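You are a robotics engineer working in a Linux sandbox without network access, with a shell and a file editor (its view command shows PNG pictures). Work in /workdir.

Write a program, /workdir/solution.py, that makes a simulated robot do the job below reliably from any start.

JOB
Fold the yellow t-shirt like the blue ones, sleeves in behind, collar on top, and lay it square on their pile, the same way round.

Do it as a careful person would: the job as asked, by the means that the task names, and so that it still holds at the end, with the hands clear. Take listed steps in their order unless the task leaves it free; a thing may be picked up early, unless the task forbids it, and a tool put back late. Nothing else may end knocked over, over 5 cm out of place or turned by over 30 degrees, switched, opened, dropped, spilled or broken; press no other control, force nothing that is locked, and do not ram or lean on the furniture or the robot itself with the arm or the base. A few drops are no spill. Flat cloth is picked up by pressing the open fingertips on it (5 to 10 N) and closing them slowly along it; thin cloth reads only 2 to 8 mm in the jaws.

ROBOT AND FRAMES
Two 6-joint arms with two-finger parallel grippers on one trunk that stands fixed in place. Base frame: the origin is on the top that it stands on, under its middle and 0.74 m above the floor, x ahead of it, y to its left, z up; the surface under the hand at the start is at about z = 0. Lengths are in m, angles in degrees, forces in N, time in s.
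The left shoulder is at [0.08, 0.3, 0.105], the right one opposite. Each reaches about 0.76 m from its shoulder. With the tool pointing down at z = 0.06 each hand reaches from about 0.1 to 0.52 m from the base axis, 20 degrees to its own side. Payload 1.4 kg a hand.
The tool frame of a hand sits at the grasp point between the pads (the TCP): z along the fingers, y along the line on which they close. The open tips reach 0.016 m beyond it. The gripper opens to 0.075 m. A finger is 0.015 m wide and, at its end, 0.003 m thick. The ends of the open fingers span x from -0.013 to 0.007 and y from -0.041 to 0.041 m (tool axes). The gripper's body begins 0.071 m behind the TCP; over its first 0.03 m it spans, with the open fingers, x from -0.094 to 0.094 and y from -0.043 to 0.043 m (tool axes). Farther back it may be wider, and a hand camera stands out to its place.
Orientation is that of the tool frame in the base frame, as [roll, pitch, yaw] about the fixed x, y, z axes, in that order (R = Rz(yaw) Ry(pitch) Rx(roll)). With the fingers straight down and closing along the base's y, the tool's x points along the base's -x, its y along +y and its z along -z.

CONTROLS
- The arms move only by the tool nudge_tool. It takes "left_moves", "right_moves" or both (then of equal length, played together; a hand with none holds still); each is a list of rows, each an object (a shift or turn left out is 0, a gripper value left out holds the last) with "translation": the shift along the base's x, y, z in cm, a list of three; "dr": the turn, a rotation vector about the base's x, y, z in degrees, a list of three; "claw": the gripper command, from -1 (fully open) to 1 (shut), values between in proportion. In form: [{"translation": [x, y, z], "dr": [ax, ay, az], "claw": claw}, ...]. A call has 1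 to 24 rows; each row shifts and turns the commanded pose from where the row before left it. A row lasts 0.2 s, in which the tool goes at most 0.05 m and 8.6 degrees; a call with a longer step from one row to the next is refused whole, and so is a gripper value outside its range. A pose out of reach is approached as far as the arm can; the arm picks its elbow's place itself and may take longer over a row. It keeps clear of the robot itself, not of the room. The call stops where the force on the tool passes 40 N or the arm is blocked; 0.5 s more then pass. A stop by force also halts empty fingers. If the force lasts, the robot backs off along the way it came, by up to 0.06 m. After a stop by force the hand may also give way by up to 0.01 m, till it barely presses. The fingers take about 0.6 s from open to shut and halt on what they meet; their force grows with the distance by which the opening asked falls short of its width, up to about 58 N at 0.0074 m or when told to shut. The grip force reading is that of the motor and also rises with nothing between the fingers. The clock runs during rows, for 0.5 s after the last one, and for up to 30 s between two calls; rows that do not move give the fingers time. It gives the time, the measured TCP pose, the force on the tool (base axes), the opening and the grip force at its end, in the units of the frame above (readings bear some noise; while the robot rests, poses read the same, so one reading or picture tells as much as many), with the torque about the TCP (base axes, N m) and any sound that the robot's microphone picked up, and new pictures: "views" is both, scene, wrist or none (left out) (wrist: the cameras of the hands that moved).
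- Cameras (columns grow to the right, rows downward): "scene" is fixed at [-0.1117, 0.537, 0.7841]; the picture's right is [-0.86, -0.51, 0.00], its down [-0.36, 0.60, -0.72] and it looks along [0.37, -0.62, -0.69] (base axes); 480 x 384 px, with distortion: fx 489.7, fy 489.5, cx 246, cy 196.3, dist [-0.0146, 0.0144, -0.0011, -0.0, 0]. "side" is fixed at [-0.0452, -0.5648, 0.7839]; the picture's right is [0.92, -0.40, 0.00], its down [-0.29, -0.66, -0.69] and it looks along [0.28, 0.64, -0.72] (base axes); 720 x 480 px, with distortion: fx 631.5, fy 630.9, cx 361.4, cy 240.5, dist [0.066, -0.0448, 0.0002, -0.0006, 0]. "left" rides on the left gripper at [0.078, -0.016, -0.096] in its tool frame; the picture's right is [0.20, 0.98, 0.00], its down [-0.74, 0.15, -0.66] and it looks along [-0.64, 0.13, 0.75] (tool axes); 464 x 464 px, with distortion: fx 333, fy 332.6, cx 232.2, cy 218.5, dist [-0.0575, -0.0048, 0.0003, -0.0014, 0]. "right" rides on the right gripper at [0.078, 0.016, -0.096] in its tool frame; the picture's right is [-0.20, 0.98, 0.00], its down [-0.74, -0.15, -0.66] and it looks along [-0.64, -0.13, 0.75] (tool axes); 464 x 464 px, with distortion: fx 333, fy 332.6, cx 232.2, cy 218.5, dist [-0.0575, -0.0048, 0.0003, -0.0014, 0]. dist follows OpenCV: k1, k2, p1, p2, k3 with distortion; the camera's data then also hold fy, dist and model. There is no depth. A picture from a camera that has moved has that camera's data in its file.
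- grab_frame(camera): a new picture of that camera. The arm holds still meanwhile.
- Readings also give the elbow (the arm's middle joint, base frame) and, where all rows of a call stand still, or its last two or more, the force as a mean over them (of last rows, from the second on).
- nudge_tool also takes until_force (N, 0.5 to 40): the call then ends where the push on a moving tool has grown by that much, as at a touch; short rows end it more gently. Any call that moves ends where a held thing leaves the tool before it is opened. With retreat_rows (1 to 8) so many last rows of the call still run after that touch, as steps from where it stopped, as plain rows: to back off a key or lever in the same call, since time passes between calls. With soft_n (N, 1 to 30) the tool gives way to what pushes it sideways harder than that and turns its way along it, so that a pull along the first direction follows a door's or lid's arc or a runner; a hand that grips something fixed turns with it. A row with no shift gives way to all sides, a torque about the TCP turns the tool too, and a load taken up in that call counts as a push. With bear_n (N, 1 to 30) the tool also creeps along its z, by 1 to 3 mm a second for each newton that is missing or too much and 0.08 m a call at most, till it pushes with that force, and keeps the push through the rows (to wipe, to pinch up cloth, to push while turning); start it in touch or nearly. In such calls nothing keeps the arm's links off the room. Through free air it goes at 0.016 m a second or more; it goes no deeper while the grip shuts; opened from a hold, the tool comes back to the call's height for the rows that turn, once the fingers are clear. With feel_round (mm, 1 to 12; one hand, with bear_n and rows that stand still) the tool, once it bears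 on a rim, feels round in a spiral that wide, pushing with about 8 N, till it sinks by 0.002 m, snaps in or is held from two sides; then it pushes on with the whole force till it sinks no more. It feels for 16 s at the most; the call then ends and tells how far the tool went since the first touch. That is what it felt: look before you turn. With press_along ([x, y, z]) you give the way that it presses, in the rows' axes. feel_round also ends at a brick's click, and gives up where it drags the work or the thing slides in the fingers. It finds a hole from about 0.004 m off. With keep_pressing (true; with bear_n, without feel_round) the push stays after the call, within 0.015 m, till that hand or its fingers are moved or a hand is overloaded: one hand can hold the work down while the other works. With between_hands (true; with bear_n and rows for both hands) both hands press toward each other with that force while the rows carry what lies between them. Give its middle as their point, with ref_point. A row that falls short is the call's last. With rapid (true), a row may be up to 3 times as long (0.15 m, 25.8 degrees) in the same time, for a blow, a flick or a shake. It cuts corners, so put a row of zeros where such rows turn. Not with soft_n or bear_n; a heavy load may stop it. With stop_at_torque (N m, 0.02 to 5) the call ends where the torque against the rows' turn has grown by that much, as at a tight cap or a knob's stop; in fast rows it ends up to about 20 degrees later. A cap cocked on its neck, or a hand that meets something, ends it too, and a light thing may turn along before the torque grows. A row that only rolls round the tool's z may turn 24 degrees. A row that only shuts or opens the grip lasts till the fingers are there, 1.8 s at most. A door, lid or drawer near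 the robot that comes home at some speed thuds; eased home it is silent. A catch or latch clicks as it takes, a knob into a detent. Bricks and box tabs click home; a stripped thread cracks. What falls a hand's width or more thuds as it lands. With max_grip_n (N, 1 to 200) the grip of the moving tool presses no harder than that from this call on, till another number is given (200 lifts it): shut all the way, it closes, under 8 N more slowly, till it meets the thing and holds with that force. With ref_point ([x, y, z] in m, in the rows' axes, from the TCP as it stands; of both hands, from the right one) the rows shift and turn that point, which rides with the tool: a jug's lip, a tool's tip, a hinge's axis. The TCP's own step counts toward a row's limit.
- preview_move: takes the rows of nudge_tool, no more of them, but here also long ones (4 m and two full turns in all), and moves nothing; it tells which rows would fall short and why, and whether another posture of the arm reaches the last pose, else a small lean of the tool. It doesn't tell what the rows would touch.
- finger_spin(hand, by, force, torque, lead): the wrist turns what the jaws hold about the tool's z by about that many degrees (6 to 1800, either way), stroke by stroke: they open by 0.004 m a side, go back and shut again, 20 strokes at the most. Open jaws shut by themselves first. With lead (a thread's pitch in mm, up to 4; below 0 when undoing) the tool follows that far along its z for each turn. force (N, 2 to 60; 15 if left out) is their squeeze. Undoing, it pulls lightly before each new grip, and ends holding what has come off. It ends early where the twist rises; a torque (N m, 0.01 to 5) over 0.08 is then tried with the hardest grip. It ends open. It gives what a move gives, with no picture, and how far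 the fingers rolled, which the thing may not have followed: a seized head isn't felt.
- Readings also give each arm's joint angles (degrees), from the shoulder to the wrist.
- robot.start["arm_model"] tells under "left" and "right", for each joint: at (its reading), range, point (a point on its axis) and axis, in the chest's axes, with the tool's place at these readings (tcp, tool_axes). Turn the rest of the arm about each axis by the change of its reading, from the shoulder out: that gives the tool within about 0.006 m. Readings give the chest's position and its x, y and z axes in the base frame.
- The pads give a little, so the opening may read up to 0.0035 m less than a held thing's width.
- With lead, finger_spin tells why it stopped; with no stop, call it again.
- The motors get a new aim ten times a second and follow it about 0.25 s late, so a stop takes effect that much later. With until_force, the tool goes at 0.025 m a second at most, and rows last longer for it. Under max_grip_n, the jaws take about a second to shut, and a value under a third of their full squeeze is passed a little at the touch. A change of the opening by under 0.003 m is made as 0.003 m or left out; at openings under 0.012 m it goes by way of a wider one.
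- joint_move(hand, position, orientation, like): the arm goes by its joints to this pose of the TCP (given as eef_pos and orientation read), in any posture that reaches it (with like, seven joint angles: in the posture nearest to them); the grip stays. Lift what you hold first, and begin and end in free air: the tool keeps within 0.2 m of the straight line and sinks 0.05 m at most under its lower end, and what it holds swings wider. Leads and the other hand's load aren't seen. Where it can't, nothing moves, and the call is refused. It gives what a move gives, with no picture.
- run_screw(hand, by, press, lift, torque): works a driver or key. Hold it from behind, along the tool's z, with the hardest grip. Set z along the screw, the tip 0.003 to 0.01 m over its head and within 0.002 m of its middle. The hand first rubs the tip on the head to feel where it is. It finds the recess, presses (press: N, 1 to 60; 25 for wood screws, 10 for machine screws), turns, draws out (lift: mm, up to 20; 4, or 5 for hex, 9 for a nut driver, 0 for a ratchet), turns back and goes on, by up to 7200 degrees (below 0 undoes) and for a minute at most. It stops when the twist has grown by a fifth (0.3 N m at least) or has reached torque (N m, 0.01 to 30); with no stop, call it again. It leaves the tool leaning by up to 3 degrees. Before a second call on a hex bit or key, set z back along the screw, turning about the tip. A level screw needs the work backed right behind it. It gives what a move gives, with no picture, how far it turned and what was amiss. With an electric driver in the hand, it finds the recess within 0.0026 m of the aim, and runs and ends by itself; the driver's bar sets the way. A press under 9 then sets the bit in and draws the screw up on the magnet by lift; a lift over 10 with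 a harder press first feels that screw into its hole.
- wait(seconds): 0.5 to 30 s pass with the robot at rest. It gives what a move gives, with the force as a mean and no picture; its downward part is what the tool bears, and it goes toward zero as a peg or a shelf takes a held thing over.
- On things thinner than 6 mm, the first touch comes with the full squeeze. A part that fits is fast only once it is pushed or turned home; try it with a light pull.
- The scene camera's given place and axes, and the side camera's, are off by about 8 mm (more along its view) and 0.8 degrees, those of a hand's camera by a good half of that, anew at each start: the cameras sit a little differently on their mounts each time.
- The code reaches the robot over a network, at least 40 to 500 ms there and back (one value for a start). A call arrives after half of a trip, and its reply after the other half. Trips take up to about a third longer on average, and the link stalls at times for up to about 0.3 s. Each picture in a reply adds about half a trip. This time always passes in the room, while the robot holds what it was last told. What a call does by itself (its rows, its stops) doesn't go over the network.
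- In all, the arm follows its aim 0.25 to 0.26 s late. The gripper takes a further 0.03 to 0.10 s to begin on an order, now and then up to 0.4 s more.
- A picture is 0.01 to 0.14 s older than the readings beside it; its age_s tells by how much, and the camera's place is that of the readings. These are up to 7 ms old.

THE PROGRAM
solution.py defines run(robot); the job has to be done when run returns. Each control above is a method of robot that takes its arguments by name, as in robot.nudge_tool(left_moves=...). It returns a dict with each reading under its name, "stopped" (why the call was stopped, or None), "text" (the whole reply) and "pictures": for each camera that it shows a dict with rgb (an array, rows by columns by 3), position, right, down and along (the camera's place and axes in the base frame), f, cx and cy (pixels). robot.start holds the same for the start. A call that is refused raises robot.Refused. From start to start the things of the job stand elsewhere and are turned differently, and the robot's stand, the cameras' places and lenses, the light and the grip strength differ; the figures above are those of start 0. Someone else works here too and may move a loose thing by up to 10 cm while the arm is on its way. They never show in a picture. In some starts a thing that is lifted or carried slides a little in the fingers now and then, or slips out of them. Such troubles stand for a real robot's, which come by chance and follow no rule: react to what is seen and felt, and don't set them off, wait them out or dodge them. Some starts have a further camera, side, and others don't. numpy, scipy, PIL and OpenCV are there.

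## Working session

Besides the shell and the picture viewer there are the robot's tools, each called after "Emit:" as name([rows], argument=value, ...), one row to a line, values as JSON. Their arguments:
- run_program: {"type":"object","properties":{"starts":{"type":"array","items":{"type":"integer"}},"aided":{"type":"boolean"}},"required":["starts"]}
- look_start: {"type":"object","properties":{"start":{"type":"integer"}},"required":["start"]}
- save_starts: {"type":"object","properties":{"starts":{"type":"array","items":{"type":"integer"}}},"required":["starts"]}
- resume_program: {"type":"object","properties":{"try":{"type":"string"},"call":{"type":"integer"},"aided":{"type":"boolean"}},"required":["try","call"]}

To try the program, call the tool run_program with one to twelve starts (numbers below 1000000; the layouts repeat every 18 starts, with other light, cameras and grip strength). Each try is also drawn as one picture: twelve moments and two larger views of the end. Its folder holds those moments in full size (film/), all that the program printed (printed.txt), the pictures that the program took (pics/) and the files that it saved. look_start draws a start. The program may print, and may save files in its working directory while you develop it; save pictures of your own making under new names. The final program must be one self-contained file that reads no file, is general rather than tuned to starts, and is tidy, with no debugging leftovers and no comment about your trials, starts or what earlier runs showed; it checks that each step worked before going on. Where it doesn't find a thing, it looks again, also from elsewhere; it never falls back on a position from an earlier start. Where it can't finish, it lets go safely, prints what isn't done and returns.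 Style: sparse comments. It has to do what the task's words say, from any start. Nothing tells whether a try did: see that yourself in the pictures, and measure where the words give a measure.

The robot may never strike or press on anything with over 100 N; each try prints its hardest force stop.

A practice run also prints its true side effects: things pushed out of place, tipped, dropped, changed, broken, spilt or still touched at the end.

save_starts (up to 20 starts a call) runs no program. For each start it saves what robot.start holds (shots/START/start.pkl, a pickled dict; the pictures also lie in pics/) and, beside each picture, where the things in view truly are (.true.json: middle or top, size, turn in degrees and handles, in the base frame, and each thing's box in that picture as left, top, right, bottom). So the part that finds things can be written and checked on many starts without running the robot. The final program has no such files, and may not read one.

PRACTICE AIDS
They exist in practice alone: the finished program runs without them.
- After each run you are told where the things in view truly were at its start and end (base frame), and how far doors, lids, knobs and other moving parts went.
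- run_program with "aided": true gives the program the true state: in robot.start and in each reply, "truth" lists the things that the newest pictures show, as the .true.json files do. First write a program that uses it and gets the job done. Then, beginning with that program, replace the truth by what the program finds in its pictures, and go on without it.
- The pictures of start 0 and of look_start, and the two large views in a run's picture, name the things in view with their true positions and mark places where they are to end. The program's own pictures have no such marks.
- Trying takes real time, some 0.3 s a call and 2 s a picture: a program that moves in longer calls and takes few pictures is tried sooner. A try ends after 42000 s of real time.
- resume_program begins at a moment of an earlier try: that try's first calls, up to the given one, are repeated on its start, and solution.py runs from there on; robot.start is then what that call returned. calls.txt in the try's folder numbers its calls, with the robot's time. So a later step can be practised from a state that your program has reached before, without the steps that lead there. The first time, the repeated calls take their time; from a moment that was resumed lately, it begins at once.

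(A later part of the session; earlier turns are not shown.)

```bash
cd /workdir; cat dev/c85.py; cat dev/fk.sh; cat dev/c84.py
```

```text
"""zoomed views of the cloth at steps"""
exec(open('/workdir/dev/use.py').read())
run=sys.argv[1]; H=int(sys.argv[2]); ims=[]; R=float(os.environ.get('R',.26))
for a in sys.argv[3:]:
    s,r=a.split(':'); r=[int(x) for x in r.split('_')]
    for n in range(r[0],r[-1]+1):
        rig,V,d=undump(f'/workdir/runs/{run}_start{s}/step{n}.pkl'); im=show(fused(V,.01+.04*(1-rig.pile.outside(GRID)/float(os.environ.get('DROOP',.003))).clip(0,1)))
        edge(im,TO_STAND<0,(0,0,0)); edge(im,rig.pile.outside(GRID)<0,(255,200,0))
        f=f'/workdir/runs/{run}_start{s}/step{n+1}.pkl'
        if os.path.exists(f):
            for g in (pickle.load(open(f,'rb'))['grasps'] or {}).values(): cv2.arrowedLine(im,tuple(px(g[0]-.03*g[1]).tolist()),tuple(px(g[0]).tolist()),(255,0,0),1,tipLength=.3)
        im=cv2.resize(crop(im,d['centre'],R),(H,H),interpolation=cv2.INTER_CUBIC); cv2.putText(im,'%s.%d'%(s,n),(3,16),0,.55,(255,255,255),2); ims.append(im)
mont(ims,'/workdir/v/a.png',int(os.environ.get('C',6)),H)
#!/bin/sh
cd /workdir; echo "$@" | tr ' ' '\n' | OMP_NUM_THREADS=1 OPENBLAS_NUM_THREADS=1 xargs -P2 -I{} sh -c 'python3 dev/fake3.py {} $MISS 2>&1 | tail -6 | tr "\n" " "; echo "ops $(grep -c ^NOTE /tmp/f_start{}/log.txt)"'
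"""Plan-only test of the whole folding from the best sites (perturbed)."""
__name__='x'; exec(open('/workdir/dev/c55.py').read())
def poly(F,sides): return [F((np.clip(p[0],-FOLD if -1 in sides else -1,FOLD if 1 in sides else 1),p[1])) for p in OUTLINE]
for L in map(int,sys.argv[1:]):
    t=time.time(); job=job_of(L); rig,room=job.rig,job.room; out=['L%d min %.0f n<+20 %d n<+40 %d %.0fs'%(L,room.costs.min(),(room.costs<room.costs.min()+20).sum(),(room.costs<room.costs.min()+40).sum(),time.time()-t)]; LINES.clear()
    im=np.full((*GRID.shape[:2],3),40,np.uint8); im[rig.table]=(70,95,130); im[TO_STAND<0]=0; im[rig.clutter]=(0,120,0); im[rig.pile.outside(GRID)<0]=(160,110,70); im=show(im[...,::-1]); P=rig.pile
    cv2.arrowedLine(im,tuple(px(P.middle).tolist()),tuple(px(P.middle+.08*P.way).tolist()),(255,255,255),3)
    rng=np.random.default_rng(L); F0=room.sites[room.costs.argmin()]
    for n in range(int(os.environ.get('N',3))):
        t=time.time(); F=centred(F0(CENTRE)+rng.normal(size=2)*.025*(n>0),rotated(F0.v,rng.normal()*.2*(n>0)))
        def draw(F,sides,col):
            job.shape=fakeshape(rig,poly(F,sides))
            if n==0: cv2.polylines(im,[px(np.array(poly(F,sides)))],True,col,2)
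        draw(F,(),(0,220,255)); lie=L_(); lie.frame=F; lie.size=np.ones(2); c=np.min(room.folding_costs(F)); s=job.first_side(lie); o='%.0f '%c
        if s:
            draw(F,(s,),(0,220,255))
            for tries in range(3):
                tips=job.side_tips(F,lie.size,-s); plan=job.feasible(job.side_options(F,-s,tips,True),SWEEP); G=job.slide(F,-s,room.next_cost(F,-s)-25*tries if plan else 250)
                if not G: break
                o+='slide%.0f '%(100*dist(G(CENTRE),F(CENTRE))); F=G; draw(F,(s,),(0,255,0))
            o+='side2 ' if plan else 'NO SIDE2 '
            if plan:
                for tries in range(3):
                    job.shape=fakeshape(rig,poly(F,(1,-1))); how,plan=job.halving_plan(F,STRIP,job.shape.grasp_pair); G=job.slide(F,0,room.halving_cost(how)-25*tries if plan else 250)
                    if not G: break
                    o+='slide%.0f '%(100*dist(G(CENTRE),F(CENTRE))); F=G; draw(F,(1,-1),(255,255,255))
                o+='half %.2f/%.0f'%(how.shift,room.halving_cost(how)) if plan else 'NO HALF'
                if plan and n==0: cv2.polylines(im,[px(np.array([how.packet(p) for p in ((-.08,0),(.08,0),(.08,.19),(-.08,.19))]))],True,(0,0,255),2)
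        else: o+='NO FIRST'
        out.append(o+' (%d!)'%brief().count('!'))
    print(' | '.join(out),flush=True)
    im=im[20:400,60:560].copy(); cv2.putText(im,str(L),(5,40),0,1.4,(255,255,255),2); cv2.imwrite('/tmp/site%d.png'%L,cv2.resize(im,(300,228),interpolation=cv2.INTER_AREA))
```

```bash
cd /workdir; cat src/a_kin.py src/b_plan.py
```

```text
"""Spreads the yellow t-shirt, folds it and lays it on the pile of blue ones."""
from functools import lru_cache
from itertools import combinations, product

import cv2
import numpy as np
from scipy import ndimage
from scipy.optimize import least_squares, minimize
from scipy.spatial.transform import Rotation as Rot

HANDS = ('left', 'right')
SIDE = {'left': 1, 'right': -1}
UP = np.array([0, 0, 1.])


class Unfinished(Exception):
    pass


def unit(v):
    v = np.asarray(v, float)
    return v / (np.linalg.norm(v, axis=-1, keepdims=True) + 1e-12)


def dist(a, b):
    return np.linalg.norm(np.asarray(a) - b, axis=-1)


def dot(a, b):
    return (a * b).sum(-1)


def heading(a):
    return np.stack([np.cos(a), np.sin(a)], -1)


def angle(v):
    return np.arctan2(v[..., 1], v[..., 0])


def across(v):
    return np.stack([-v[..., 1], v[..., 0]], -1)


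def rotated(p, a):
    c, s = np.cos(a), np.sin(a)
    return np.stack([c * p[..., 0] - s * p[..., 1], s * p[..., 0] + c * p[..., 1]], -1)


def wrap(a, period=2 * np.pi):
    return (a + period / 2) % period - period / 2


def at(p, z=0.):
    p = np.asarray(p, float)
    return np.stack(np.broadcast_arrays(p[..., 0], p[..., 1], z), -1)


# Arm geometry. Joint angles are in degrees, without the fixed third reading.

LOW = np.array([-148, -88, 24, -88, 2, -118.])
HIGH = np.array([173, 118, 175, 88, 178, 118.])
UPPER_ARM, FOREARM, CRANK, WRIST = .264, .245, .06, .074
HAND = np.array([.044, 0, .1663])
TIP = np.array([-.003, 0, .016])
HAND_BALLS = np.array(
    [(x, s * y, z, r) for x, y, z, r in ((-.006, .028, .001, .012), (-.005, .037, -.031, .013), (-.005, .049, -.062, .013),
                                         (-.043, .034, -.062, .016), (-.08, .049, -.061, .014)) for s in (1, -1)]
    + [(-.078, 0, -.072, .024), (-.01, 0, -.07, .018), (-.043, 0, -.105, .029), (-.043, 0, -.145, .032),
       (.005, -.003, -.117, .012), (.045, -.01, -.115, .012), (.084, -.019, -.11, .014)])
ARM = len(HAND_BALLS)
RADII = np.r_[HAND_BALLS[:, 3], .029, .037, .053, .046, .046, .06, .046, .046, .046, .053, .055, .051]
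ROOMY = RADII + np.r_[np.zeros(ARM - 1), .003, .011, np.zeros(11)]
BASE = np.array([.05, .122, .064])
POLE = np.array([(-.004, 0, .027, .063), (-.005, 0, .082, .042)]
                + [(-.022 * i, 0, .1 + .05 * i, min(.024 + .004 * i, .039)) for i in range(1, 10)])


def foot(h):
    return np.array([.06, .3 * SIDE[h], .105])


def forward(h, q):
    """TCP position, tool axes, and the shoulder, elbow, two wrist centres and wrist bracket."""
    s = SIDE[h]
    q = np.radians(q)[..., None]
    out = at(heading(-s * q[..., 0, 0]))
    left = np.cross(UP, out)

    def link(a):
        return np.sin(a) * out + np.cos(a) * UP

    shoulder = foot(h) + .02 * out
    elbow = shoulder + UPPER_ARM * link(q[..., 1, :])
    a = q[..., 1, :] + q[..., 2, :]
    wrist = elbow + FOREARM * link(a) + CRANK * link(a - np.pi / 2)
    a = a + q[..., 3, :]
    palm = wrist + WRIST * link(a)
    b, c = s * (q[..., 4, :] - np.pi / 2), -s * q[..., 5, :]
    z, x = np.cos(b) * link(a) + np.sin(b) * left, link(a + np.pi / 2)
    x = np.cos(c) * x + np.sin(c) * np.cross(z, x)
    R = np.stack([x, np.cross(z, x), z], -1)
    bracket = palm + .02 * link(a) + .078 * link(a - np.pi / 2)
    return palm + R @ HAND, R, np.stack([shoulder, elbow, wrist, palm, bracket], -2)


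def inverse(h, p, R):
    """Joint angles for a TCP pose; out of reach, the elbow comes out straight."""
    s, z = SIDE[h], R[..., 2]
    w = p - R @ HAND - foot(h)
    out = at(heading(angle(w)))
    b = np.arcsin(np.clip(dot(z, np.cross(UP, out)), -1, 1))
    a = (np.arctan2(dot(z, out), z[..., 2]) + 1.2) % (2 * np.pi) - 1.2
    r, t = dot(w, out) - .02 - WRIST * np.sin(a), w[..., 2] - WRIST * np.cos(a)
    fore = np.hypot(FOREARM, CRANK)
    k = np.arccos(np.clip((r * r + t * t - UPPER_ARM ** 2 - fore ** 2) / (2 * UPPER_ARM * fore), -1, 1))
    q1 = np.arctan2(r, t) - np.arctan2(fore * np.sin(k), UPPER_ARM + fore * np.cos(k))
    q2 = k + np.arctan2(CRANK, FOREARM)
    x = np.cos(a)[..., None] * out - np.sin(a)[..., None] * UP
    c = np.arctan2(dot(R[..., 0], np.cross(z, x)), dot(R[..., 0], x))
    return np.degrees(np.stack([-s * angle(w), q1, q2, a - q1 - q2, s * b + np.pi / 2, -s * c], -1))


def slack(q):
    return np.minimum(q - LOW, HIGH - q)


def balls(h, p, R, joints):
    """Middles of the balls that stand for a hand and its arm."""
    shoulder, elbow, wrist, palm, bracket = np.moveaxis(joints, -2, 0)
    arm = [bracket, palm, wrist] + [wrist + (elbow - wrist) * t for t in (.25, .5, .75)]
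    arm += [elbow + (shoulder - elbow) * t for t in (0, .28, .56, .82, 1)] + [shoulder - .06 * UP]
    hand = p[..., None, :] + (HAND_BALLS[:, :3] * (1, SIDE[h], 1)) @ np.swapaxes(R, -1, -2)
    return np.concatenate([hand, np.stack(arm, -2)], -2)


def body(h, q):
    return balls(h, *forward(h, q))


def gaps(a, radii_a, b, radii_b):
    """For each ball of the first set, its gap to the second set."""
    squares = dot(a, a)[..., :, None] + dot(b, b)[..., None, :] - 2 * a @ np.swapaxes(b, -1, -2)
    return (np.sqrt(abs(squares)) - radii_b).min(-1) - radii_a


def gaps_between(a, b):
    return gaps(a, ROOMY, b, ROOMY)


def gaps_to_arm(a, b):
    return gaps(a[..., ARM:, :], ROOMY[ARM:], b, ROOMY)


def gap_to_bases(p):
    d = np.stack([abs(p[..., 0] - .06), abs(abs(p[..., 1]) - .3), p[..., 2]], -1) - BASE
    return dist(np.maximum(d, 0), 0) + np.minimum(d.max(-1), 0)


def gaps_to_body(a):
    hand, radii = a[..., :ARM + 1, :], RADII[:ARM + 1]
    return np.concatenate([gaps(a[..., :ARM + 6, :], RADII[:ARM + 6], POLE[:, :3], POLE[:, 3]),
                           gaps(hand, radii, a[..., ARM + 7:, :], RADII[ARM + 7:]), gap_to_bases(hand) - radii], -1)


# Motion planning. A move is a list of key poses for both hands, solved together in joint space.

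PARKED = np.array([-25, -35, 100, 60, 90, 0.])
MARGIN = .011
# Weights on the fingertips' place, on the jaws' being level, on their direction and on the fingers' lean; then a pinch's mark.
LOOSE, RELEASE, PINCH = range(3)
APART = np.array([(200, 2, 2, 1, 0), (1e3, 15, 4, 2, 0), (1e3, 50, 4, 2, 1)])
SIDE_BY_SIDE = np.array([(300, 2, 3, 2, 0), (1e3, 1, 9, 3, 0), (1e3, 50, 8, 3, 1)])
PAIR = .126


def key(tip=None, jaws=None, weights=APART[LOOSE], lean=-UP, floor=-1., give=1e3):
    """Fingertip place, closing direction and finger direction wanted of a hand, with their weights."""
    weights = weights * (tip is not None) * (1, 1, jaws is not None, 1, 1)
    return np.r_[UP if tip is None else tip, (1, 0) if jaws is None else unit(jaws), unit(lean), weights, floor, 1 / give]


def idle():
    return key(floor=.14, give=25)


def hinge(x):
    return np.maximum(x, 0)


def leaning(R):
    return np.arccos(np.clip(-R[..., 2, 2], -1, 1))


def aimed(p, R, k):
    """The fingertips' place; a twisted pinch catches the cloth to one side of it."""
    y, jaws = R[..., :2, 1], k[..., 3:5]
    return p + R @ TIP + at(.014 * (k[..., 12] * dot(y, jaws) * dot(y, across(jaws)))[..., None] * across(jaws))


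def aligned(R, k):
    return dot(R[..., :2, 1], k[..., 3:5])


def facing(h, q, keys):
    """The keys, with the sign of the weight on the jaws' direction telling which way round the postures have them."""
    keys = keys.copy()
    keys[:, 10] *= 1 if keys[:, 10] @ aligned(forward(h, q)[1], keys) >= 0 else -1
    return keys


def aim_errors(q, R, k):
    y = R[..., 1]
    turned = np.stack([k[..., 9] * y[..., 2], k[..., 10] * dot(y[..., :2], across(k[..., 3:5])),
                       k[..., 12] * 30 * hinge(leaning(R) - .42), hinge(50 - q[..., 2]) / 10], -1)
    return np.concatenate([turned, k[..., 11:12] * (R[..., 2] - k[..., 5:8]), hinge(8 - slack(q))], -1)


def arm_errors(h, q, k, ground):
    p, R, joints = forward(h, q)
    tip, bulk, radii = aimed(p, R, k), balls(h, p, R, joints)[..., 4:ARM + 3, :], RADII[4:ARM + 3]
    low, way = ground(bulk[..., :2], radii + .01) + radii + .016 - bulk[..., 2], np.sign(k[..., 10])
    errors = [k[..., 8:9] * (tip - k[..., :3]), aim_errors(q, R, k), 200 * hinge(k[..., 13:14] - tip[..., 2:]),
              (q - PARKED) * k[..., 14:], 300 * hinge(low), 25 * hinge(.4 * abs(way) - way * aligned(R, k))[..., None],
              300 * hinge(.04 - dot(joints[..., 3, :] - foot(h), unit(joints[..., 0, :] - foot(h))))[..., None]]
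    return np.concatenate(errors, -1)


def own_gaps(rig, Q):
    """The robot's gaps to itself: the lesser of the true ones and of those that it reckons from its readings."""
    a, b = map(body, HANDS, np.split(np.array([Q, Q - rig.offsets()]), 2, -1))
    soft = [MARGIN + (gaps_to_arm(*pair) - .028) / 4 for pair in ((a, b), (b, a))]
    return np.concatenate([gaps_to_body(a), gaps_to_body(b), gaps_between(a, b), *soft], -1).min(0)


def clearance(rig, Q):
    return min(own_gaps(rig, Q).min(), slack(np.reshape([Q, Q - rig.offsets()], (-1, 6))).min() / 200)


def refine(rig, Q, keys, ends=(None, None), stride=35, wider=0., stations=(0,)):
    """Levenberg-Marquardt on all key poses at once. Q is keys by 12 joint angles; gaps are also kept at stations between."""
    n = len(Q)
    steps = np.diff(np.eye(n + 2), axis=0)[(ends[0] is None):n + 1 - (ends[1] is None)] / stride
    pads = [np.zeros(12) if e is None else e for e in ends]
    blend = np.vstack([((1 - t) * np.eye(n) + t * np.eye(n, k=1))[:n - (t > 0)] for t in stations])
    keys = {h: np.vstack([facing(h, q, keys[h])] + [key()] * (len(blend) - n)) for h, q in zip(HANDS, np.split(Q, 2, 1))}

    def errors(Q):
        arms = [arm_errors(h, q, keys[h], rig.ground) for h, q in zip(HANDS, np.split(Q, 2, -1))]
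        return np.concatenate([*arms, 400 * hinge(rig.margin + wider - own_gaps(rig, Q))], -1)

    def jerks(Q):
        return steps @ np.vstack([pads[0], Q, pads[1]])

    def total(Q):
        return (errors(blend @ Q) ** 2).sum() + (jerks(Q) ** 2).sum()

    smooth = np.kron(steps[:, 1:-1].T @ steps[:, 1:-1], np.eye(12))
    cost, damping = total(Q), .01
    for _ in range(25):
        e = errors(blend @ Q + np.vstack([np.zeros(12), .02 * np.eye(12)])[:, None])
        J = (e[1:] - e[0]).transpose(1, 0, 2) / .02
        blocks = np.tensordot(blend[:, :, None] * blend[:, None], J @ J.transpose(0, 2, 1), (0, 0))
        H = smooth + blocks.transpose(0, 2, 1, 3).reshape(12 * n, -1)
        slope = (blend.T @ np.einsum('nij,nj->ni', J, e[0]) + steps[:, 1:-1].T @ jerks(Q)).ravel()
        for _ in range(7):
            trial = Q - np.linalg.solve(H + damping * np.eye(12 * n), slope).reshape(n, 12)
            gain = cost - total(trial)
            if gain > 0:
                Q, cost, damping = trial, cost - gain, damping / 4
                break
            damping *= 5
        if gain < .002 * cost and damping < .01 or gain <= 0:
            break
    return Q, cost


def tool_axes(jaws, tilt, lean=0., towards=None):
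    """Fingers down and closing along the azimuth `jaws`, tilted about that line, then leant towards a heading."""
    y = at(heading(jaws))
    z = np.sin(tilt)[..., None] * np.cross(y, UP) - np.cos(tilt)[..., None] * UP
    R = np.stack([np.cross(y, z), np.broadcast_to(y, z.shape), z], -1)
    return R if towards is None else Rot.from_rotvec(lean[:, None] * np.cross(towards, UP)).as_matrix() @ R


def guesses(h, keys, twist):
    """Rough joint paths for one hand, one for each way round of the jaws."""
    keys = [np.r_[k[:3], heading(angle(k[3:5]) + twist), k[5:]] for k in keys]
    turn, tilt, lean = np.radians(list(product(range(-90, 91, 30), range(-50, 81, 10), range(0, 81, 16)))).T
    found = []
    for flip in (0, np.pi):
        path, total = [], 0
        for k in keys:
            if not k[8]:
                path.append(PARKED)
                continue
            out = unit(at(k[:2] - foot(h)[:2]))
            R = tool_axes((angle(k[3:5]) if k[10] else angle(out) + np.pi / 2) + flip + turn, tilt, lean, out)
            q = inverse(h, k[:3] - R @ TIP, R)
            step = abs(q - path[-1]) if path else 35 * turn[:, None]
            cost = (aim_errors(q, R, k) ** 2).sum(-1) + ((step / 35) ** 2 + (hinge(step - 60) / 4) ** 2).sum(-1)
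            path.append(q[cost.argmin()])
            total += cost.min()
        found.append((total, np.clip(path, LOW, HIGH)))
    return [path for total, path in found if total < min(f[0] for f in found) + 60]


def solve(rig, keys, fine=(), close=False):
    """Postures for the keys of one hand or both, and those keys, with one more halfway to each that `fine` lists."""
    n = len(next(iter(keys.values())))
    for ks in keys.values():
        for a, b in zip(ks, ks[1:]):
            b[3:5] *= 1 if a[3:5] @ b[3:5] >= 0 else -1
    stride = 15 if close else 30
    starts = [np.hstack(pair) for twist in (0, .5, -.5) for pair in product(
        *(guesses(h, keys[h], twist) if h in keys else [np.tile(PARKED, (n, 1))] for h in HANDS))]
    keys = {h: np.array(keys.get(h, [idle()] * n)) for h in HANDS}
    found = sorted((refine(rig, Q, keys, stride=stride) for Q in starts), key=lambda f: f[1])[:4]
    if len(fine):
        keys = {h: halved(k, fine) for h, k in keys.items()}
        found = [refine(rig, halved(Q, fine), keys, stride=.7 * stride) for Q, _ in found]
        if tightness(rig, min(found, key=lambda f: f[1])[0]):
            found += [refine(rig, Q, keys, stride=.7 * stride, stations=(0, 1 / 3, 2 / 3)) for Q, _ in found if tightness(rig, Q)]
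    Q, cost = min(found, key=lambda f: f[1] + 4e4 * tightness(rig, f[0]))
    return Q, keys, cost


def tightness(rig, Q):
    return hinge(.004 - clearance(rig, between(Q)))


def halved(rows, fine):
    return np.insert(rows, fine, (rows[fine - 1] + rows[fine]) / 2, 0)


def between(Q):
    return np.linspace(Q, Q[np.r_[1:len(Q), -1]], 6, endpoint=False)


def tips(Q):
    poses = [forward(h, Q[..., 6 * i:6 * i + 6]) for i, h in enumerate(HANDS)]
    return np.stack([p + R @ TIP for p, R, _ in poses], -2)


def transit(rig, start, end):
    """A clear joint path between two postures in free air."""
    n = int(abs(end - start).max() / 14) + 3
    t = np.linspace(0, 1, n + 2)[1:-1, None]
    heights = np.minimum(tips(start)[:, 2], tips(end)[:, 2])
    keys = {h: np.array([key(floor=min(z, .14))] * n) for h, z in zip(HANDS, heights)}
    found = []
    for detours in ((0, 0), (.5, .5), (.8, 0), (0, .8)):
        bulge = np.repeat(detours, 6) * np.sin(np.pi * t)
        Q = (start + (end - start) * t) * (1 - bulge) + np.tile(PARKED, 2) * bulge
        Q, cost = refine(rig, Q, keys, (start, end), 20, .007)
        lack = hinge(min(.007, clearance(rig, np.array([start, end]))) - clearance(rig, between(np.vstack([start, Q, end]))))
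        found.append((cost + 4e4 * lack, Q))
        if lack < .001:
            break
    return np.vstack([min(found, key=lambda f: f[0])[1], end])


def reach_table():
    """How awkward a level pinch is, by distance from the arm's foot and by the jaws' angle to that line."""
    r, jaws, tilt = np.meshgrid(np.arange(0, 1, .01), np.radians(np.arange(0, 181, 10)),
                                np.radians(np.arange(-28, 37, 4)), indexing='ij')
    cost = 99.
    for turn, flip in product((0, -.3, .3, -.6, .6), (0, np.pi)):
        R = tool_axes(jaws + turn + flip, tilt)
        q = inverse('left', at(foot('left')[:2] + r[..., None] * (1, 0)) - R @ TIP, R)
        awkward = (tilt / .65) ** 2 + 4 * turn ** 2 + hinge(8 - slack(q).min(-1)) / 2
        awkward[:26] += (hinge(MARGIN - gaps_to_body(body('left', q[:26])).min(-1)) / .006) ** 2
        cost = np.minimum(cost, awkward.min(-1))
    r = r[..., 0]
    return cost + (hinge(.2 - r) / .06) ** 2 + (hinge(r - .57) / .025) ** 2


REACH = reach_table()


def reach_cost(h, p, jaws=None):
    out = p - foot(h)[:2]
    turn = 90 + 0 * p[..., 0] if jaws is None else np.degrees(angle(jaws) - angle(out)) % 180
    cost = REACH[np.round(dist(out, 0) * 100).astype(int).clip(0, 99), np.round(turn / 10).astype(int)]
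    cramped = hinge(.165 - dist(p, 0)) / .018, hinge(.08 - p[..., 0]) / .025, hinge(.065 - gap_to_bases(at(p))) / .01
    return cost + sum(c ** 2 for c in cramped)


def crossing_cost(left, right):
    """Grows as the arms, reaching for these two places, come in each other's way."""
    def gap(p, a, b):
        return dist(p, a + (b - a) * np.clip(dot(p - a, b - a) / (dot(b - a, b - a) + 1e-9), 0, 1)[..., None])

    a, b = foot('left')[:2], foot('right')[:2]
    cost = 50 * ((angle(left - a) < angle(right - a)) & (angle(right - b) > angle(left - b)))
    for p, arm in ((left, (b, right)), (right, (a, left))):
        apart = gap(p, *arm)
        cost = cost + np.maximum(hinge(np.clip(.75 * dist(left, right), .08, .16) - apart) / .015,
                                 hinge(.126 + .44 * hinge(dist(*arm) - .43) - apart) / .036) ** 2
    return cost


def holding_cost(hands, places, jaws):
    """Cost of holding one or two places with these hands."""
    cost = sum(reach_cost(*part) for part in zip(hands, places, jaws))
    return cost + (crossing_cost(*(places[hands.index(h)] for h in HANDS)) if len(hands) == 2 else 0)


def choices(count):
    return [HANDS, HANDS[::-1]] if count == 2 else [(h,) for h in HANDS]


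def easiest(*stations):
    """Least cost of taking the same hands through stations of (places, jaws)."""
    return np.minimum(*(sum(holding_cost(hands, *s) for s in stations) for hands in choices(len(stations[0][0]))))


def wrist_turn(h, start, jaws, end, turn):
    """Cost of the wrist's roll for turning the jaws by an angle on the way between two places."""
    bearings = [angle(p - foot(h)[:2]) for p in (start, end)]
    first, roll = wrap(angle(jaws) - bearings[0] + np.pi / 2, np.pi), turn - wrap(bearings[1] - bearings[0])
    most = np.min([np.maximum(abs(first + a), abs(first + a + roll)) for a in (-np.pi, 0, np.pi)], 0)
    return (hinge(most - 1.8) / .1) ** 2


PAIR_PLACES = np.stack(np.meshgrid(np.arange(.08, .63, .02), np.arange(-.44, .45, .02), indexing='ij'), -1)


@lru_cache
def pair_table():
    """How awkward two pinches side by side are, by the way that the pair faces and by its middle."""
    twist, tilt, flip = np.radians(list(product(range(-36, 37, 12), (-42, -30, -20, -10, 0, 10, 20, 30, 42), (0, 180)))).T
    ranks, table = np.unique(np.geomspace(1, 3000, 60).astype(int)) - 1, np.full((24, *PAIR_PLACES.shape[:2]), 99.)
    for i in range(10):
        way = heading(np.radians(15 * i))
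        k, R = key(UP, way, SIDE_BY_SIDE[PINCH] * (1, 1, .5, 1, 1)), tool_axes(angle(way) + twist + flip, tilt)
        poses = {h: at(s * PAIR / 2 * across(way)) - aimed(0, R, k) for h, s in SIDE.items()}
        a, b = (balls(h, poses[h], R, np.zeros((len(R), 5, 3)))[:, :ARM] for h in HANDS)
        m, n = np.nonzero([gaps(one, RADII[:ARM], b, RADII[:ARM]).min(-1) > MARGIN - .002 for one in a])
        for j, row in enumerate(at(PAIR_PLACES)[:, :, None]):
            costs, bodies, axes = [], [], np.broadcast_to(R, (len(row), *R.shape))
            for h in HANDS:
                q = inverse(h, row + poses[h], R)
                cost, parts = (aim_errors(q, axes, k) ** 2).sum(-1) + hinge(36 - q[..., 2]) ** 2, body(h, q)
                cost[cost < 99] += (hinge(MARGIN - gaps_to_body(parts[cost < 99]).min(-1)) / .002) ** 2
                costs.append(cost)
                bodies.append(parts)
            cost = costs[0][:, m] + costs[1][:, n]
            live = np.nonzero(cost.min(1) < 99)[0][:, None]
            best = np.argsort(cost[live[:, 0]])[:, ranks]
            gap = gaps_between(bodies[0][live, m[best]], bodies[1][live, n[best]]).min(-1)
            table[i, j, live[:, 0]] = (cost[live, best] + (hinge(MARGIN - gap) / .002) ** 2).min(-1).clip(0, 99)
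        table[-i] = table[i, :, ::-1]
    return table


def tabled(table, places, p, way):
    """Reads off a table of costs by 24 directions and a grid of places."""
    cell = (p - places[0, 0]) / (places[1, 1] - places[0, 0])
    index = np.array(np.broadcast_arrays(np.degrees(angle(way)) % 360 / 15, cell[..., 0], cell[..., 1]))
    costs = ndimage.map_coordinates(np.vstack([table, table[:1]]), index.reshape(3, -1), order=1, cval=table.max())
    return costs.reshape(index.shape[1:])


def pair_cost(middle, way):
    """Cost of holding side by side, with the left hand on the left as seen along `way`."""
    return tabled(pair_table(), PAIR_PLACES, middle, way)
```

```bash
cd /workdir; export OMP_NUM_THREADS=1 OPENBLAS_NUM_THREADS=1; cat dev/use.py | head -60; cat dev/c77.py; cat dev/c55.py; cat dev/fake3.py; R=.14 C=4 DROOP=.066 python3 dev/c85.py 024 300 326:13 345:18 335:20
```

```text
import glob,sys,pickle,json,time,os
for f in sorted(glob.glob('/workdir/src/[a-y]*.py')): exec(compile(open(f).read(),f,'exec'))
sys.path.insert(0,'/workdir/dev')
from mont import mont
np.set_printoptions(suppress=True,linewidth=190,precision=3)
def show(im): return np.ascontiguousarray(im[::-1,::-1,::-1])
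def px(p): return (np.array(GRID.shape[1::-1])-1-cells(p)[...,::-1]).round().astype(np.int32)
def edge(im,mask,col):
    cv2.drawContours(im,cv2.findContours(np.ascontiguousarray(mask[::-1,::-1]).astype(np.uint8),cv2.RETR_LIST,cv2.CHAIN_APPROX_NONE)[0],-1,col,1)
def truth(s):
    T={}
    for c in ('side','scene','left','right'):
        try:
            for t in json.load(open(f'/workdir/shots/{s}/pics/000_{c}.true.json'))['things']: T[(t['name'],tuple(t['centre']))]=t
        except Exception: pass
    return list(T.values())
def true_pile(s): return max([t for t in truth(s) if 'blue' in t['name']],key=lambda t:t['centre'][2])
def undump(f):
    d=pickle.load(open(f,'rb')); V=[]
    for x in d['views']:
        v=View.__new__(View); v.__dict__.update(x); v.rgb=cv2.imdecode(x['rgb'],1); v.open=np.unpackbits(x['open'])[:v.rgb[...,0].size].reshape(v.rgb.shape[:2]); V.append(v)
        if v.name in HANDS: v.backlash=backlash(v.name,v.joints)
    rig=Rig.__new__(Rig); rig.errors=d['errors']; rig.table=np.unpackbits(d['table'])[:GRID[...,0].size].reshape(GRID.shape[:2])>0
    rig.pile=Pile.__new__(Pile); rig.pile.middle,rig.pile.way=d['pile'][:2]; rig.pile.frame=upright(*d['pile'][:2])
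    rig.clutter=np.unpackbits(d['clutter'])[:rig.table.size].reshape(rig.table.shape)>0 if 'clutter' in d else rig.table&False
    return rig,V,d
def fused(V,z):
    o=[v.overhead(z) for v in V]; w=[(cv2.distanceTransform(m.astype(np.uint8),2,3).clip(0,8)*(-unit(at(GRID)-v.eye)[...,2])**12)[...,None]**2 for (a,m),v in zip(o,V)]
    g=[110/np.median(a[m][:,1]) for a,m in o]
    return np.clip(sum(a*k*x for (a,m),k,x in zip(o,w,g))/(sum(w)+1e-12),0,255).astype(np.uint8)
def crop(im,c,r=.29):
    x,y=px(np.array(c)); n=int(r/CELL); im=np.pad(im,((n,n),(n,n),(0,0))); return np.ascontiguousarray(im[y:y+2*n,x:x+2*n])
def mark(im,t):
    if t:
        for p,col in zip(t['own_corners']+[t['neck']],[(0,0,255),(0,0,255),(255,0,0),(255,0,0),(0,160,0)]): cv2.circle(im,tuple(px(np.array(p)).tolist()),3,col,-1)
"""landings: own measures against the truth"""
exec(open('/workdir/dev/use.py').read())
for run in sys.argv[1:]:
  for d in sorted(glob.glob(f'/workdir/runs/{run}_start*/')):
    L=open(d+'log.txt').read().split('NOTE ')[1:]
    for n,b in enumerate(L):
        l=[x for x in b.split('\n') if x.startswith('PACKET') and ' mis ' in x]
        if not l: continue
        e=pickle.load(open(d+f'step{n}.pkl','rb')); t=e['truth']; B=sorted([x for x in e['all'] or [] if 'blue' in x['name']],key=lambda x:-x['centre'][2])
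        how=[x.split()[1] for x in L[n-1].split('\n') if x.startswith('BY')]
        B=B or [true_pile(int(d.split('start')[1][:-1])%18)]
        P=upright(np.array(B[0]['centre'][:2]),heading(np.radians(B[0]['yaw']+90)))
        if not t: print(d,n,'no truth'); continue
        c=np.array([P.own(np.array(p[:2])) for p in t['corners']]); w=l[0].replace('[',' ').replace(']',' ').split()
        print(d[14:-1].replace('_start','.'),n,(how or ['fold'])[-1][:4],'OK' if 'ON PILE' in b else '--','own',*w[3:5],'t',w[6],'f',w[8],'j',w[10],'w',w[14],'r',w[16],'m',w[18],'| box',c.min(0),c.max(0),'neck',P.own(np.array(t['neck'][:2])),'nz %.3f top %.3f'%(t['neck'][2],t['top_z']),t['lies_open'])
print(t)
"""Plan-only test of the best sites of layouts."""
exec(open('/workdir/dev/use.py').read())
LINES=[]
log=lambda *a:LINES.append(' '.join(map(str,a)))
VARIANT=dict(collar=bool(int(os.environ.get('COLLAR',0)))); MOST_MOVES=1e9
def rig_of(L):
    f=glob.glob(f'/workdir/runs/01[23]_start{L}/*.pkl'); rig,V,d=undump(f[0]); rig.clutter=morph(clutter(V),cv2.MORPH_DILATE,.03)
    p=true_pile(L); P=rig.pile; P.middle=np.array(p['centre'][:2]); P.way=heading(np.radians(p['yaw']+90)); P.frame=upright(P.middle,P.way)
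    rig.commanded=np.array([0,-12,76,80,90,75.]*2); rig.margin=MARGIN
    rig.handle=lambda hands,Q,*a,**k:(setattr(rig,'Q',Q),tuple(hands))[1]
    return rig
def fakeshape(rig,poly):
    s=Shape.__new__(Shape); s.mask=fill(np.array(poly)); s.points=GRID[s.mask]; s.area=len(s.points)*CELL**2; s.rim=rim(s.mask); s.deeper=0; s.printed=False; s.depth=depth_in(s.mask)
    soft=blur(s.mask,10); s.inward=unit(lookup(np.stack(np.gradient(soft),-1),s.rim)); s.risk=.1*rig.hazard(s.rim,s.inward)
    return s
def job_of(L):
    job=Job.__new__(Job); job.rig=rig_of(L); job.moves=job.misses=job.lays=job.repeats=0; job.lead=.6; job.shunned=[]; job.released=[]; job.room=Room(job.rig); return job
def brief():
    out=[]
    for l in LINES:
        if l.startswith('plan'):
            f=np.array(l.split('faults')[1].split('at')[0].strip(' []').split(),float); out.append(l.split('cost')[1].split()[0]+('' if f.max()<1 else '!%s%.1f'%('pmstljcrw'[f.argmax()],f.max())))
        elif l.startswith('HALVING'): out.append('|'+l.split()[1]+'/'+l.split()[-1])
    LINES.clear(); return ' '.join(out)
class L_: pass
if __name__=='__main__':
  ims=[]
  for L in map(int,sys.argv[1:]):
    t=time.time(); job=job_of(L); rig,room=job.rig,job.room; print('L',L,[l for l in LINES if 'LANDING' in l][-1][8:].replace('np.float64',''),'%.0fs'%(time.time()-t)); LINES.clear()
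    im=np.full((*GRID.shape[:2],3),40,np.uint8); im[rig.table]=(70,95,130); im[TO_STAND<0]=0; im[rig.clutter]=(0,120,0); im[rig.pile.outside(GRID)<0]=(160,110,70); im=show(im[...,::-1]); P=rig.pile
    cv2.arrowedLine(im,tuple(px(P.middle).tolist()),tuple(px(P.middle+.08*P.way).tolist()),(255,255,255),3)
    c=room.costs.copy(); rng=np.random.default_rng(L)
    for k in range(int(os.environ.get("K",2))):
        i=c.argmin(); F0=room.sites[i]; cv2.polylines(im,[px(np.array([F0(p) for p in OUTLINE]))],True,[(0,220,255),(255,255,255)][k],3-2*k)
        for n in range(int(os.environ.get("N",1)) if k==0 else 1):
            v=rotated(F0.v,rng.normal()*.12*(n>0)); F=upright(F0(CENTRE)+rng.normal(size=2)*.015*(n>0)-CENTRE[1]*v,v)
            lie=L_(); lie.frame=F; lie.size=np.ones(2); job.shape=fakeshape(rig,[F(p) for p in OUTLINE]); t=time.time(); ok=job.can_finish(lie)
            print('  ',k,F(CENTRE),'%4.0f'%np.degrees(angle(F.v)),'%.0f/%.0f'%(c[i],room.folding_cost(F)),'ok' if ok else 'FAIL',brief(),'%.0fs'%(time.time()-t),flush=True)
        c[dist(room.sites.origin,F0.origin)+.2*dist(room.sites.v,F0.v)<.2]=999
    print('   offsets',rig.offsets().round(1))
    im=im[20:400,60:560].copy(); cv2.putText(im,str(L),(5,40),0,1.4,(255,255,255),2); cv2.imwrite('/tmp/site%d.png'%L,cv2.resize(im,(300,228),interpolation=cv2.INTER_AREA))
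"""Stand-in with an origami cloth, to catch crashes and bad plans before a slow try."""
import sys,os,pickle,json,time,glob,numpy as np
st=int(sys.argv[1]); os.makedirs(f'/tmp/f_start{st}',exist_ok=True); os.chdir(f'/tmp/f_start{st}')
for f in glob.glob('*'): os.remove(f)
exec(compile(open('/workdir/solution.py').read(),'/workdir/solution.py','exec'))
L=st%18; FAULT=float(sys.argv[2]) if len(sys.argv)>2 else 0
def truth(s):
    T={}
    for c in ('side','scene'):
        for t in json.load(open(f'/workdir/shots/{s}/pics/000_{c}.true.json'))['things']: T[(t['name'],tuple(t['centre']))]=t
    return list(T.values())
class Fake:
    class Refused(Exception): pass
    def __init__(s):
        s.start=pickle.load(open(f'/workdir/shots/{L}/start.pkl','rb')); s.st=dict(s.start); s.T=truth(L)
        s.rng=rng=np.random.default_rng(st); n=blur(rng.normal(size=GRID.shape[:2]),2.5)*.8
        table=(GRID[...,0]<.64)&(abs(GRID[...,1])<.42)
        for f in glob.glob('/workdir/runs/01[23]*/step0.pkl'):
            if int(f.split('start')[1].split('/')[0].split('_')[0])%18==L: table=depth_in(np.unpackbits(pickle.load(open(f,'rb'))['table'])[:table.size].reshape(table.shape)>0)>-.01
        s.tex=np.clip(np.array([200,150,95.])*np.exp(n)[...,None],0,255).astype(np.uint8); s.tex[~table]=(120,115,110)
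        p=max([t for t in s.T if 'blue' in t['name']],key=lambda t:t['centre'][2]); s.w=w=heading(np.radians(p['yaw']+90)); s.pc=np.array(p['centre'][:2]); d=GRID-s.pc
        s.top=0*s.tex; s.top[(abs(d@w)<.092)&(abs(d@across(w))<.082)]=(90,115,160); s.top[(abs(dist(d,w*.09)-.05)<.004)&(d@w<.092)]=(50,65,100)
        s.y=dict(next(t for t in s.T if 'yellow' in t['name']))
        s.M=GRID[fill(OUTLINE-CENTRE+SHEET)]-SHEET+CENTRE; s.X=np.array(s.y['centre'][:2])+rotated((s.M-CENTRE)*.5,rng.uniform(0,7)); s.up=0*s.M[:,0]-1; s.z=0*s.up; s.onpile=False
        s.pose={h:forward(h,np.delete(s.start[h+'_joint angles'],2))[:2] for h in HANDS}; s.p0=dict(s.pose); s.claw={h:-1 for h in HANDS}; s.trail=[]; s.held={}
        s.start=s.reply(list(s.start['pictures']))
    def reply(s,cams):
        r=dict(s.st,stopped=None,text='',pictures={},truth=[s.y])
        for h in HANDS:
            p,R=s.pose[h]; r[h+'_joint angles']=np.insert(inverse(h,p,R),2,0).tolist(); r[h+'_eef_pos']=p.tolist(); r[h+'_opening']=max(.003*(h in s.held),(1-s.claw[h])*.0375)
        if not cams: return r
        tex=s.tex.copy(); top=s.top.copy(); o=np.argsort(s.z,kind='stable'); col=np.where(((abs(s.M-PRINT)<(.033,.01)).all(1)&(s.up>0))[:,None],(200,60,45),(190,145,42)); col[(abs(dist(s.M,(0,.372))-.052)<.002)&(s.up>0)]=(140,105,30); col=col[o]
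        for a,b in product((0,1),(0,1)):
            i=np.floor(cells(s.X[o])).astype(int)+(a,b); i=i.clip(0,(429,619)); tex[i[:,0],i[:,1]]=col; k=s.top[i[:,0],i[:,1]].any(-1)|s.onpile; top[i[k,0],i[k,1]]=col[k]
        for c in cams:
            pic=dict(s.st['pictures'][c],dist=np.zeros(5))
            if c in HANDS:
                (p,R),(p0,R0)=s.pose[c],s.p0[c]; pic['position']=p+R@R0.T@(np.array(pic['position'])-p0)
                for k in ('right','down','along'): pic[k]=R@R0.T@pic[k]
            v,u=np.indices(pic['rgb'].shape[:2]); d=np.stack([(u-pic['cx'])/pic['f'],(v-pic['cy'])/pic['fy'],0*u+1],-1)@np.array([pic[k] for k in('right','down','along')])
            im=[]
            for t,z in ((tex,0.002),(top,.04)):
                P=cells(pic['position']-d*(pic['position'][2]-z)/np.minimum(d[...,2:],-.01)).astype(np.float32); im.append(cv2.remap(t,P[...,1],P[...,0],int(z<.01)))
            pic['rgb']=np.where(im[1].any(-1,keepdims=True),im[1],im[0]); r['pictures'][c]=pic
        return r
    def tip(s,h): return s.pose[h][0]+s.pose[h][1]@TIP
    def preview_move(s,**kw): return dict(text='every row is in reach')
    def joint_move(s,**kw): return s.reply([])
    def wait(s,**kw): return s.reply([])
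    def nudge_tool(s,views='none',**kw):
        n=len(kw.get('left_moves') or kw['right_moves']); assert n<=24; worst=1; wq=0
        for i in range(n):
            for h in HANDS:
                if h+'_moves' not in kw: continue
                r=kw[h+'_moves'][i]; d=np.array(r['translation'])/100; w=np.array(r['dr']); assert dist(d,0)<=.05 and dist(w,0)<=8.6
                p,R=s.pose[h]; s.pose[h]=p+d,Rot.from_rotvec(w,degrees=True).as_matrix()@R
                if r['claw']>.97>=s.claw[h]:
                    e=dist(s.X,s.tip(h)[:2])
                    if e.min()<.015 and s.rng.random()>FAULT:
                        k=np.nonzero(e<e.min()+.003)[0]; s.held[h]=k[s.z[k].argmax()],s.tip(h)[:2],s.pose[h][1][:2,1]
                if s.onpile and r['claw']<-.9 and max(s.tip(h)[2],(p+R@TIP)[2])<.052 and dist(s.tip(h)[:2],s.pc)<.08:
                    s.X=s.tip(h)[:2]+rotated(s.X-(p+R@TIP)[:2],wrap(angle(s.pose[h][1][:2,1])-angle(R[:2,1])))
                s.claw[h]=r['claw']
            q=np.concatenate([inverse(h,*s.pose[h]) for h in HANDS]); c=clearance(type('R',(),{'offsets':staticmethod(lambda:0)}),q); wq=(i,n,q.round().astype(int),list(s.held)) if c<worst else wq; worst=min(worst,c)
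            if s.held:
                s.trail.append(np.mean([s.tip(h) for h in s.held],0))
                if all(s.claw[h]<=.9 for h in s.held): s.dropped(np.array(s.trail)); s.trail=[]; s.held={}
        if worst<.003: print('FAKE tight',round(s.st['clock']),worst.round(3),*wq)
        s.st['clock']+=.2*n+.9
        return s.reply(HANDS if views!='none' else [])
    def dropped(s,T):
        hs=list(s.held); K=[s.held[h][0] for h in hs]; P=np.array([s.tip(h)[:2] for h in hs]); P0=np.array([s.held[h][1] for h in hs])
        if T[:,2].max()<.085 and s.onpile: s.X=s.X+(P-P0).mean(0); return
        if dist(P,P0).max()<.02 and T[:,2].max()<.08: return
        if len(hs)==2 and (T[:,2].max()<.066 or dist(*P)>.2 and T[:,2].max()<.23 and (P-P0).mean(0)@(P0.mean(0)-s.X.mean(0))>0):
            s.X=P.mean(0)+rotated(s.X-P0.mean(0),wrap(angle(P[1]-P[0])-angle(P0[1]-P0[0]))); return
        V=unit(T[np.nonzero(T[:,2]>T[-1,2]+.06)[0][-1] if T[:,2].max()>T[-1,2]+.06 else 0,:2]-P.mean(0))
        if len(hs)==2 and dist(*P)<.16 and .215<T[:,2].max()<.31:
            l0,l1=unit(P0[1]-P0[0]),unit(P[1]-P[0]); c0=np.sign(across(l0)@(s.X.mean(0)-P0.mean(0))); c1=np.sign(across(l1)@V); d=s.X-P0.mean(0)
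            s.X=P.mean(0)+rotated(np.outer(d@l0,l1)+np.outer(d@across(l0)*c0+.002,across(l1)*c1),s.rng.normal()*.04); s.onpile=dist(P.mean(0),s.pc)<.14
            if c0!=c1: s.up*=-1; s.z*=-1
        elif T[:,2].max()<.21:
            if len(hs)==2:
                m=(P+P0)/2; n=across(unit(m[1]-m[0])) if dist(*m)>.2 else unit((P0-P).sum(0)); n=n*np.sign(n@(P0-P).sum(0))
            else: n=unit(P0[0]-P[0])
            e=(s.X-(P+P0).mean(0)/2)@n; k=e>0; s.X=s.X-2*np.outer(e*k,n); s.up[k]*=-1; s.z[k]=2*s.z.max()+1-s.z[k]
        elif len(hs)==1:
            d=s.M-s.M[K[0]]; a=wrap(angle(d)-angle(CENTRE-s.M[K[0]])); r=dist(d,0); b=np.arcsin(np.sin(a*7))*.13
            s.X=P[0]+np.outer(r*np.cos(b),V)+np.outer(r*np.sin(b),across(V)); s.up=0*r-1; s.z=0*r; s.onpile=False
        else:
            A,B=s.M[K]; l=unit(B-A); U=unit(P[1]-P[0]); W=across(U)*np.sign(across(U)@V); d=s.M-(A+B)/2; b=d@across(l)
            s.X=P.mean(0)+np.outer(d@l,U)+np.outer(abs(b),W); s.up=np.sign(b)*np.sign(across(U)@V); s.z=np.sign(b)*s.rng.choice((1,-1))+1.; s.onpile=False
            if abs(dist(A,B)-dist(*P))>.03: print('FAKE span',dist(A,B).round(3),dist(*P).round(3))
    def grab_frame(s,camera): return s.reply([camera])
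t=time.time(); f=Fake(); run(f); d=f.X-f.pc; k=dist(f.M,(0,.35)).argmin()
print('START',st,'clock %.0f cpu %.0f'%(f.st['clock'],time.time()-t),'u',np.percentile(d@across(f.w),(0,100)).round(3),'v',np.percentile(d@f.w,(0,100)).round(3),'collar',(d[k]@np.array([across(f.w),f.w]).T).round(3),'up',f.up[k],'top',f.z[k]==f.z.max())
```

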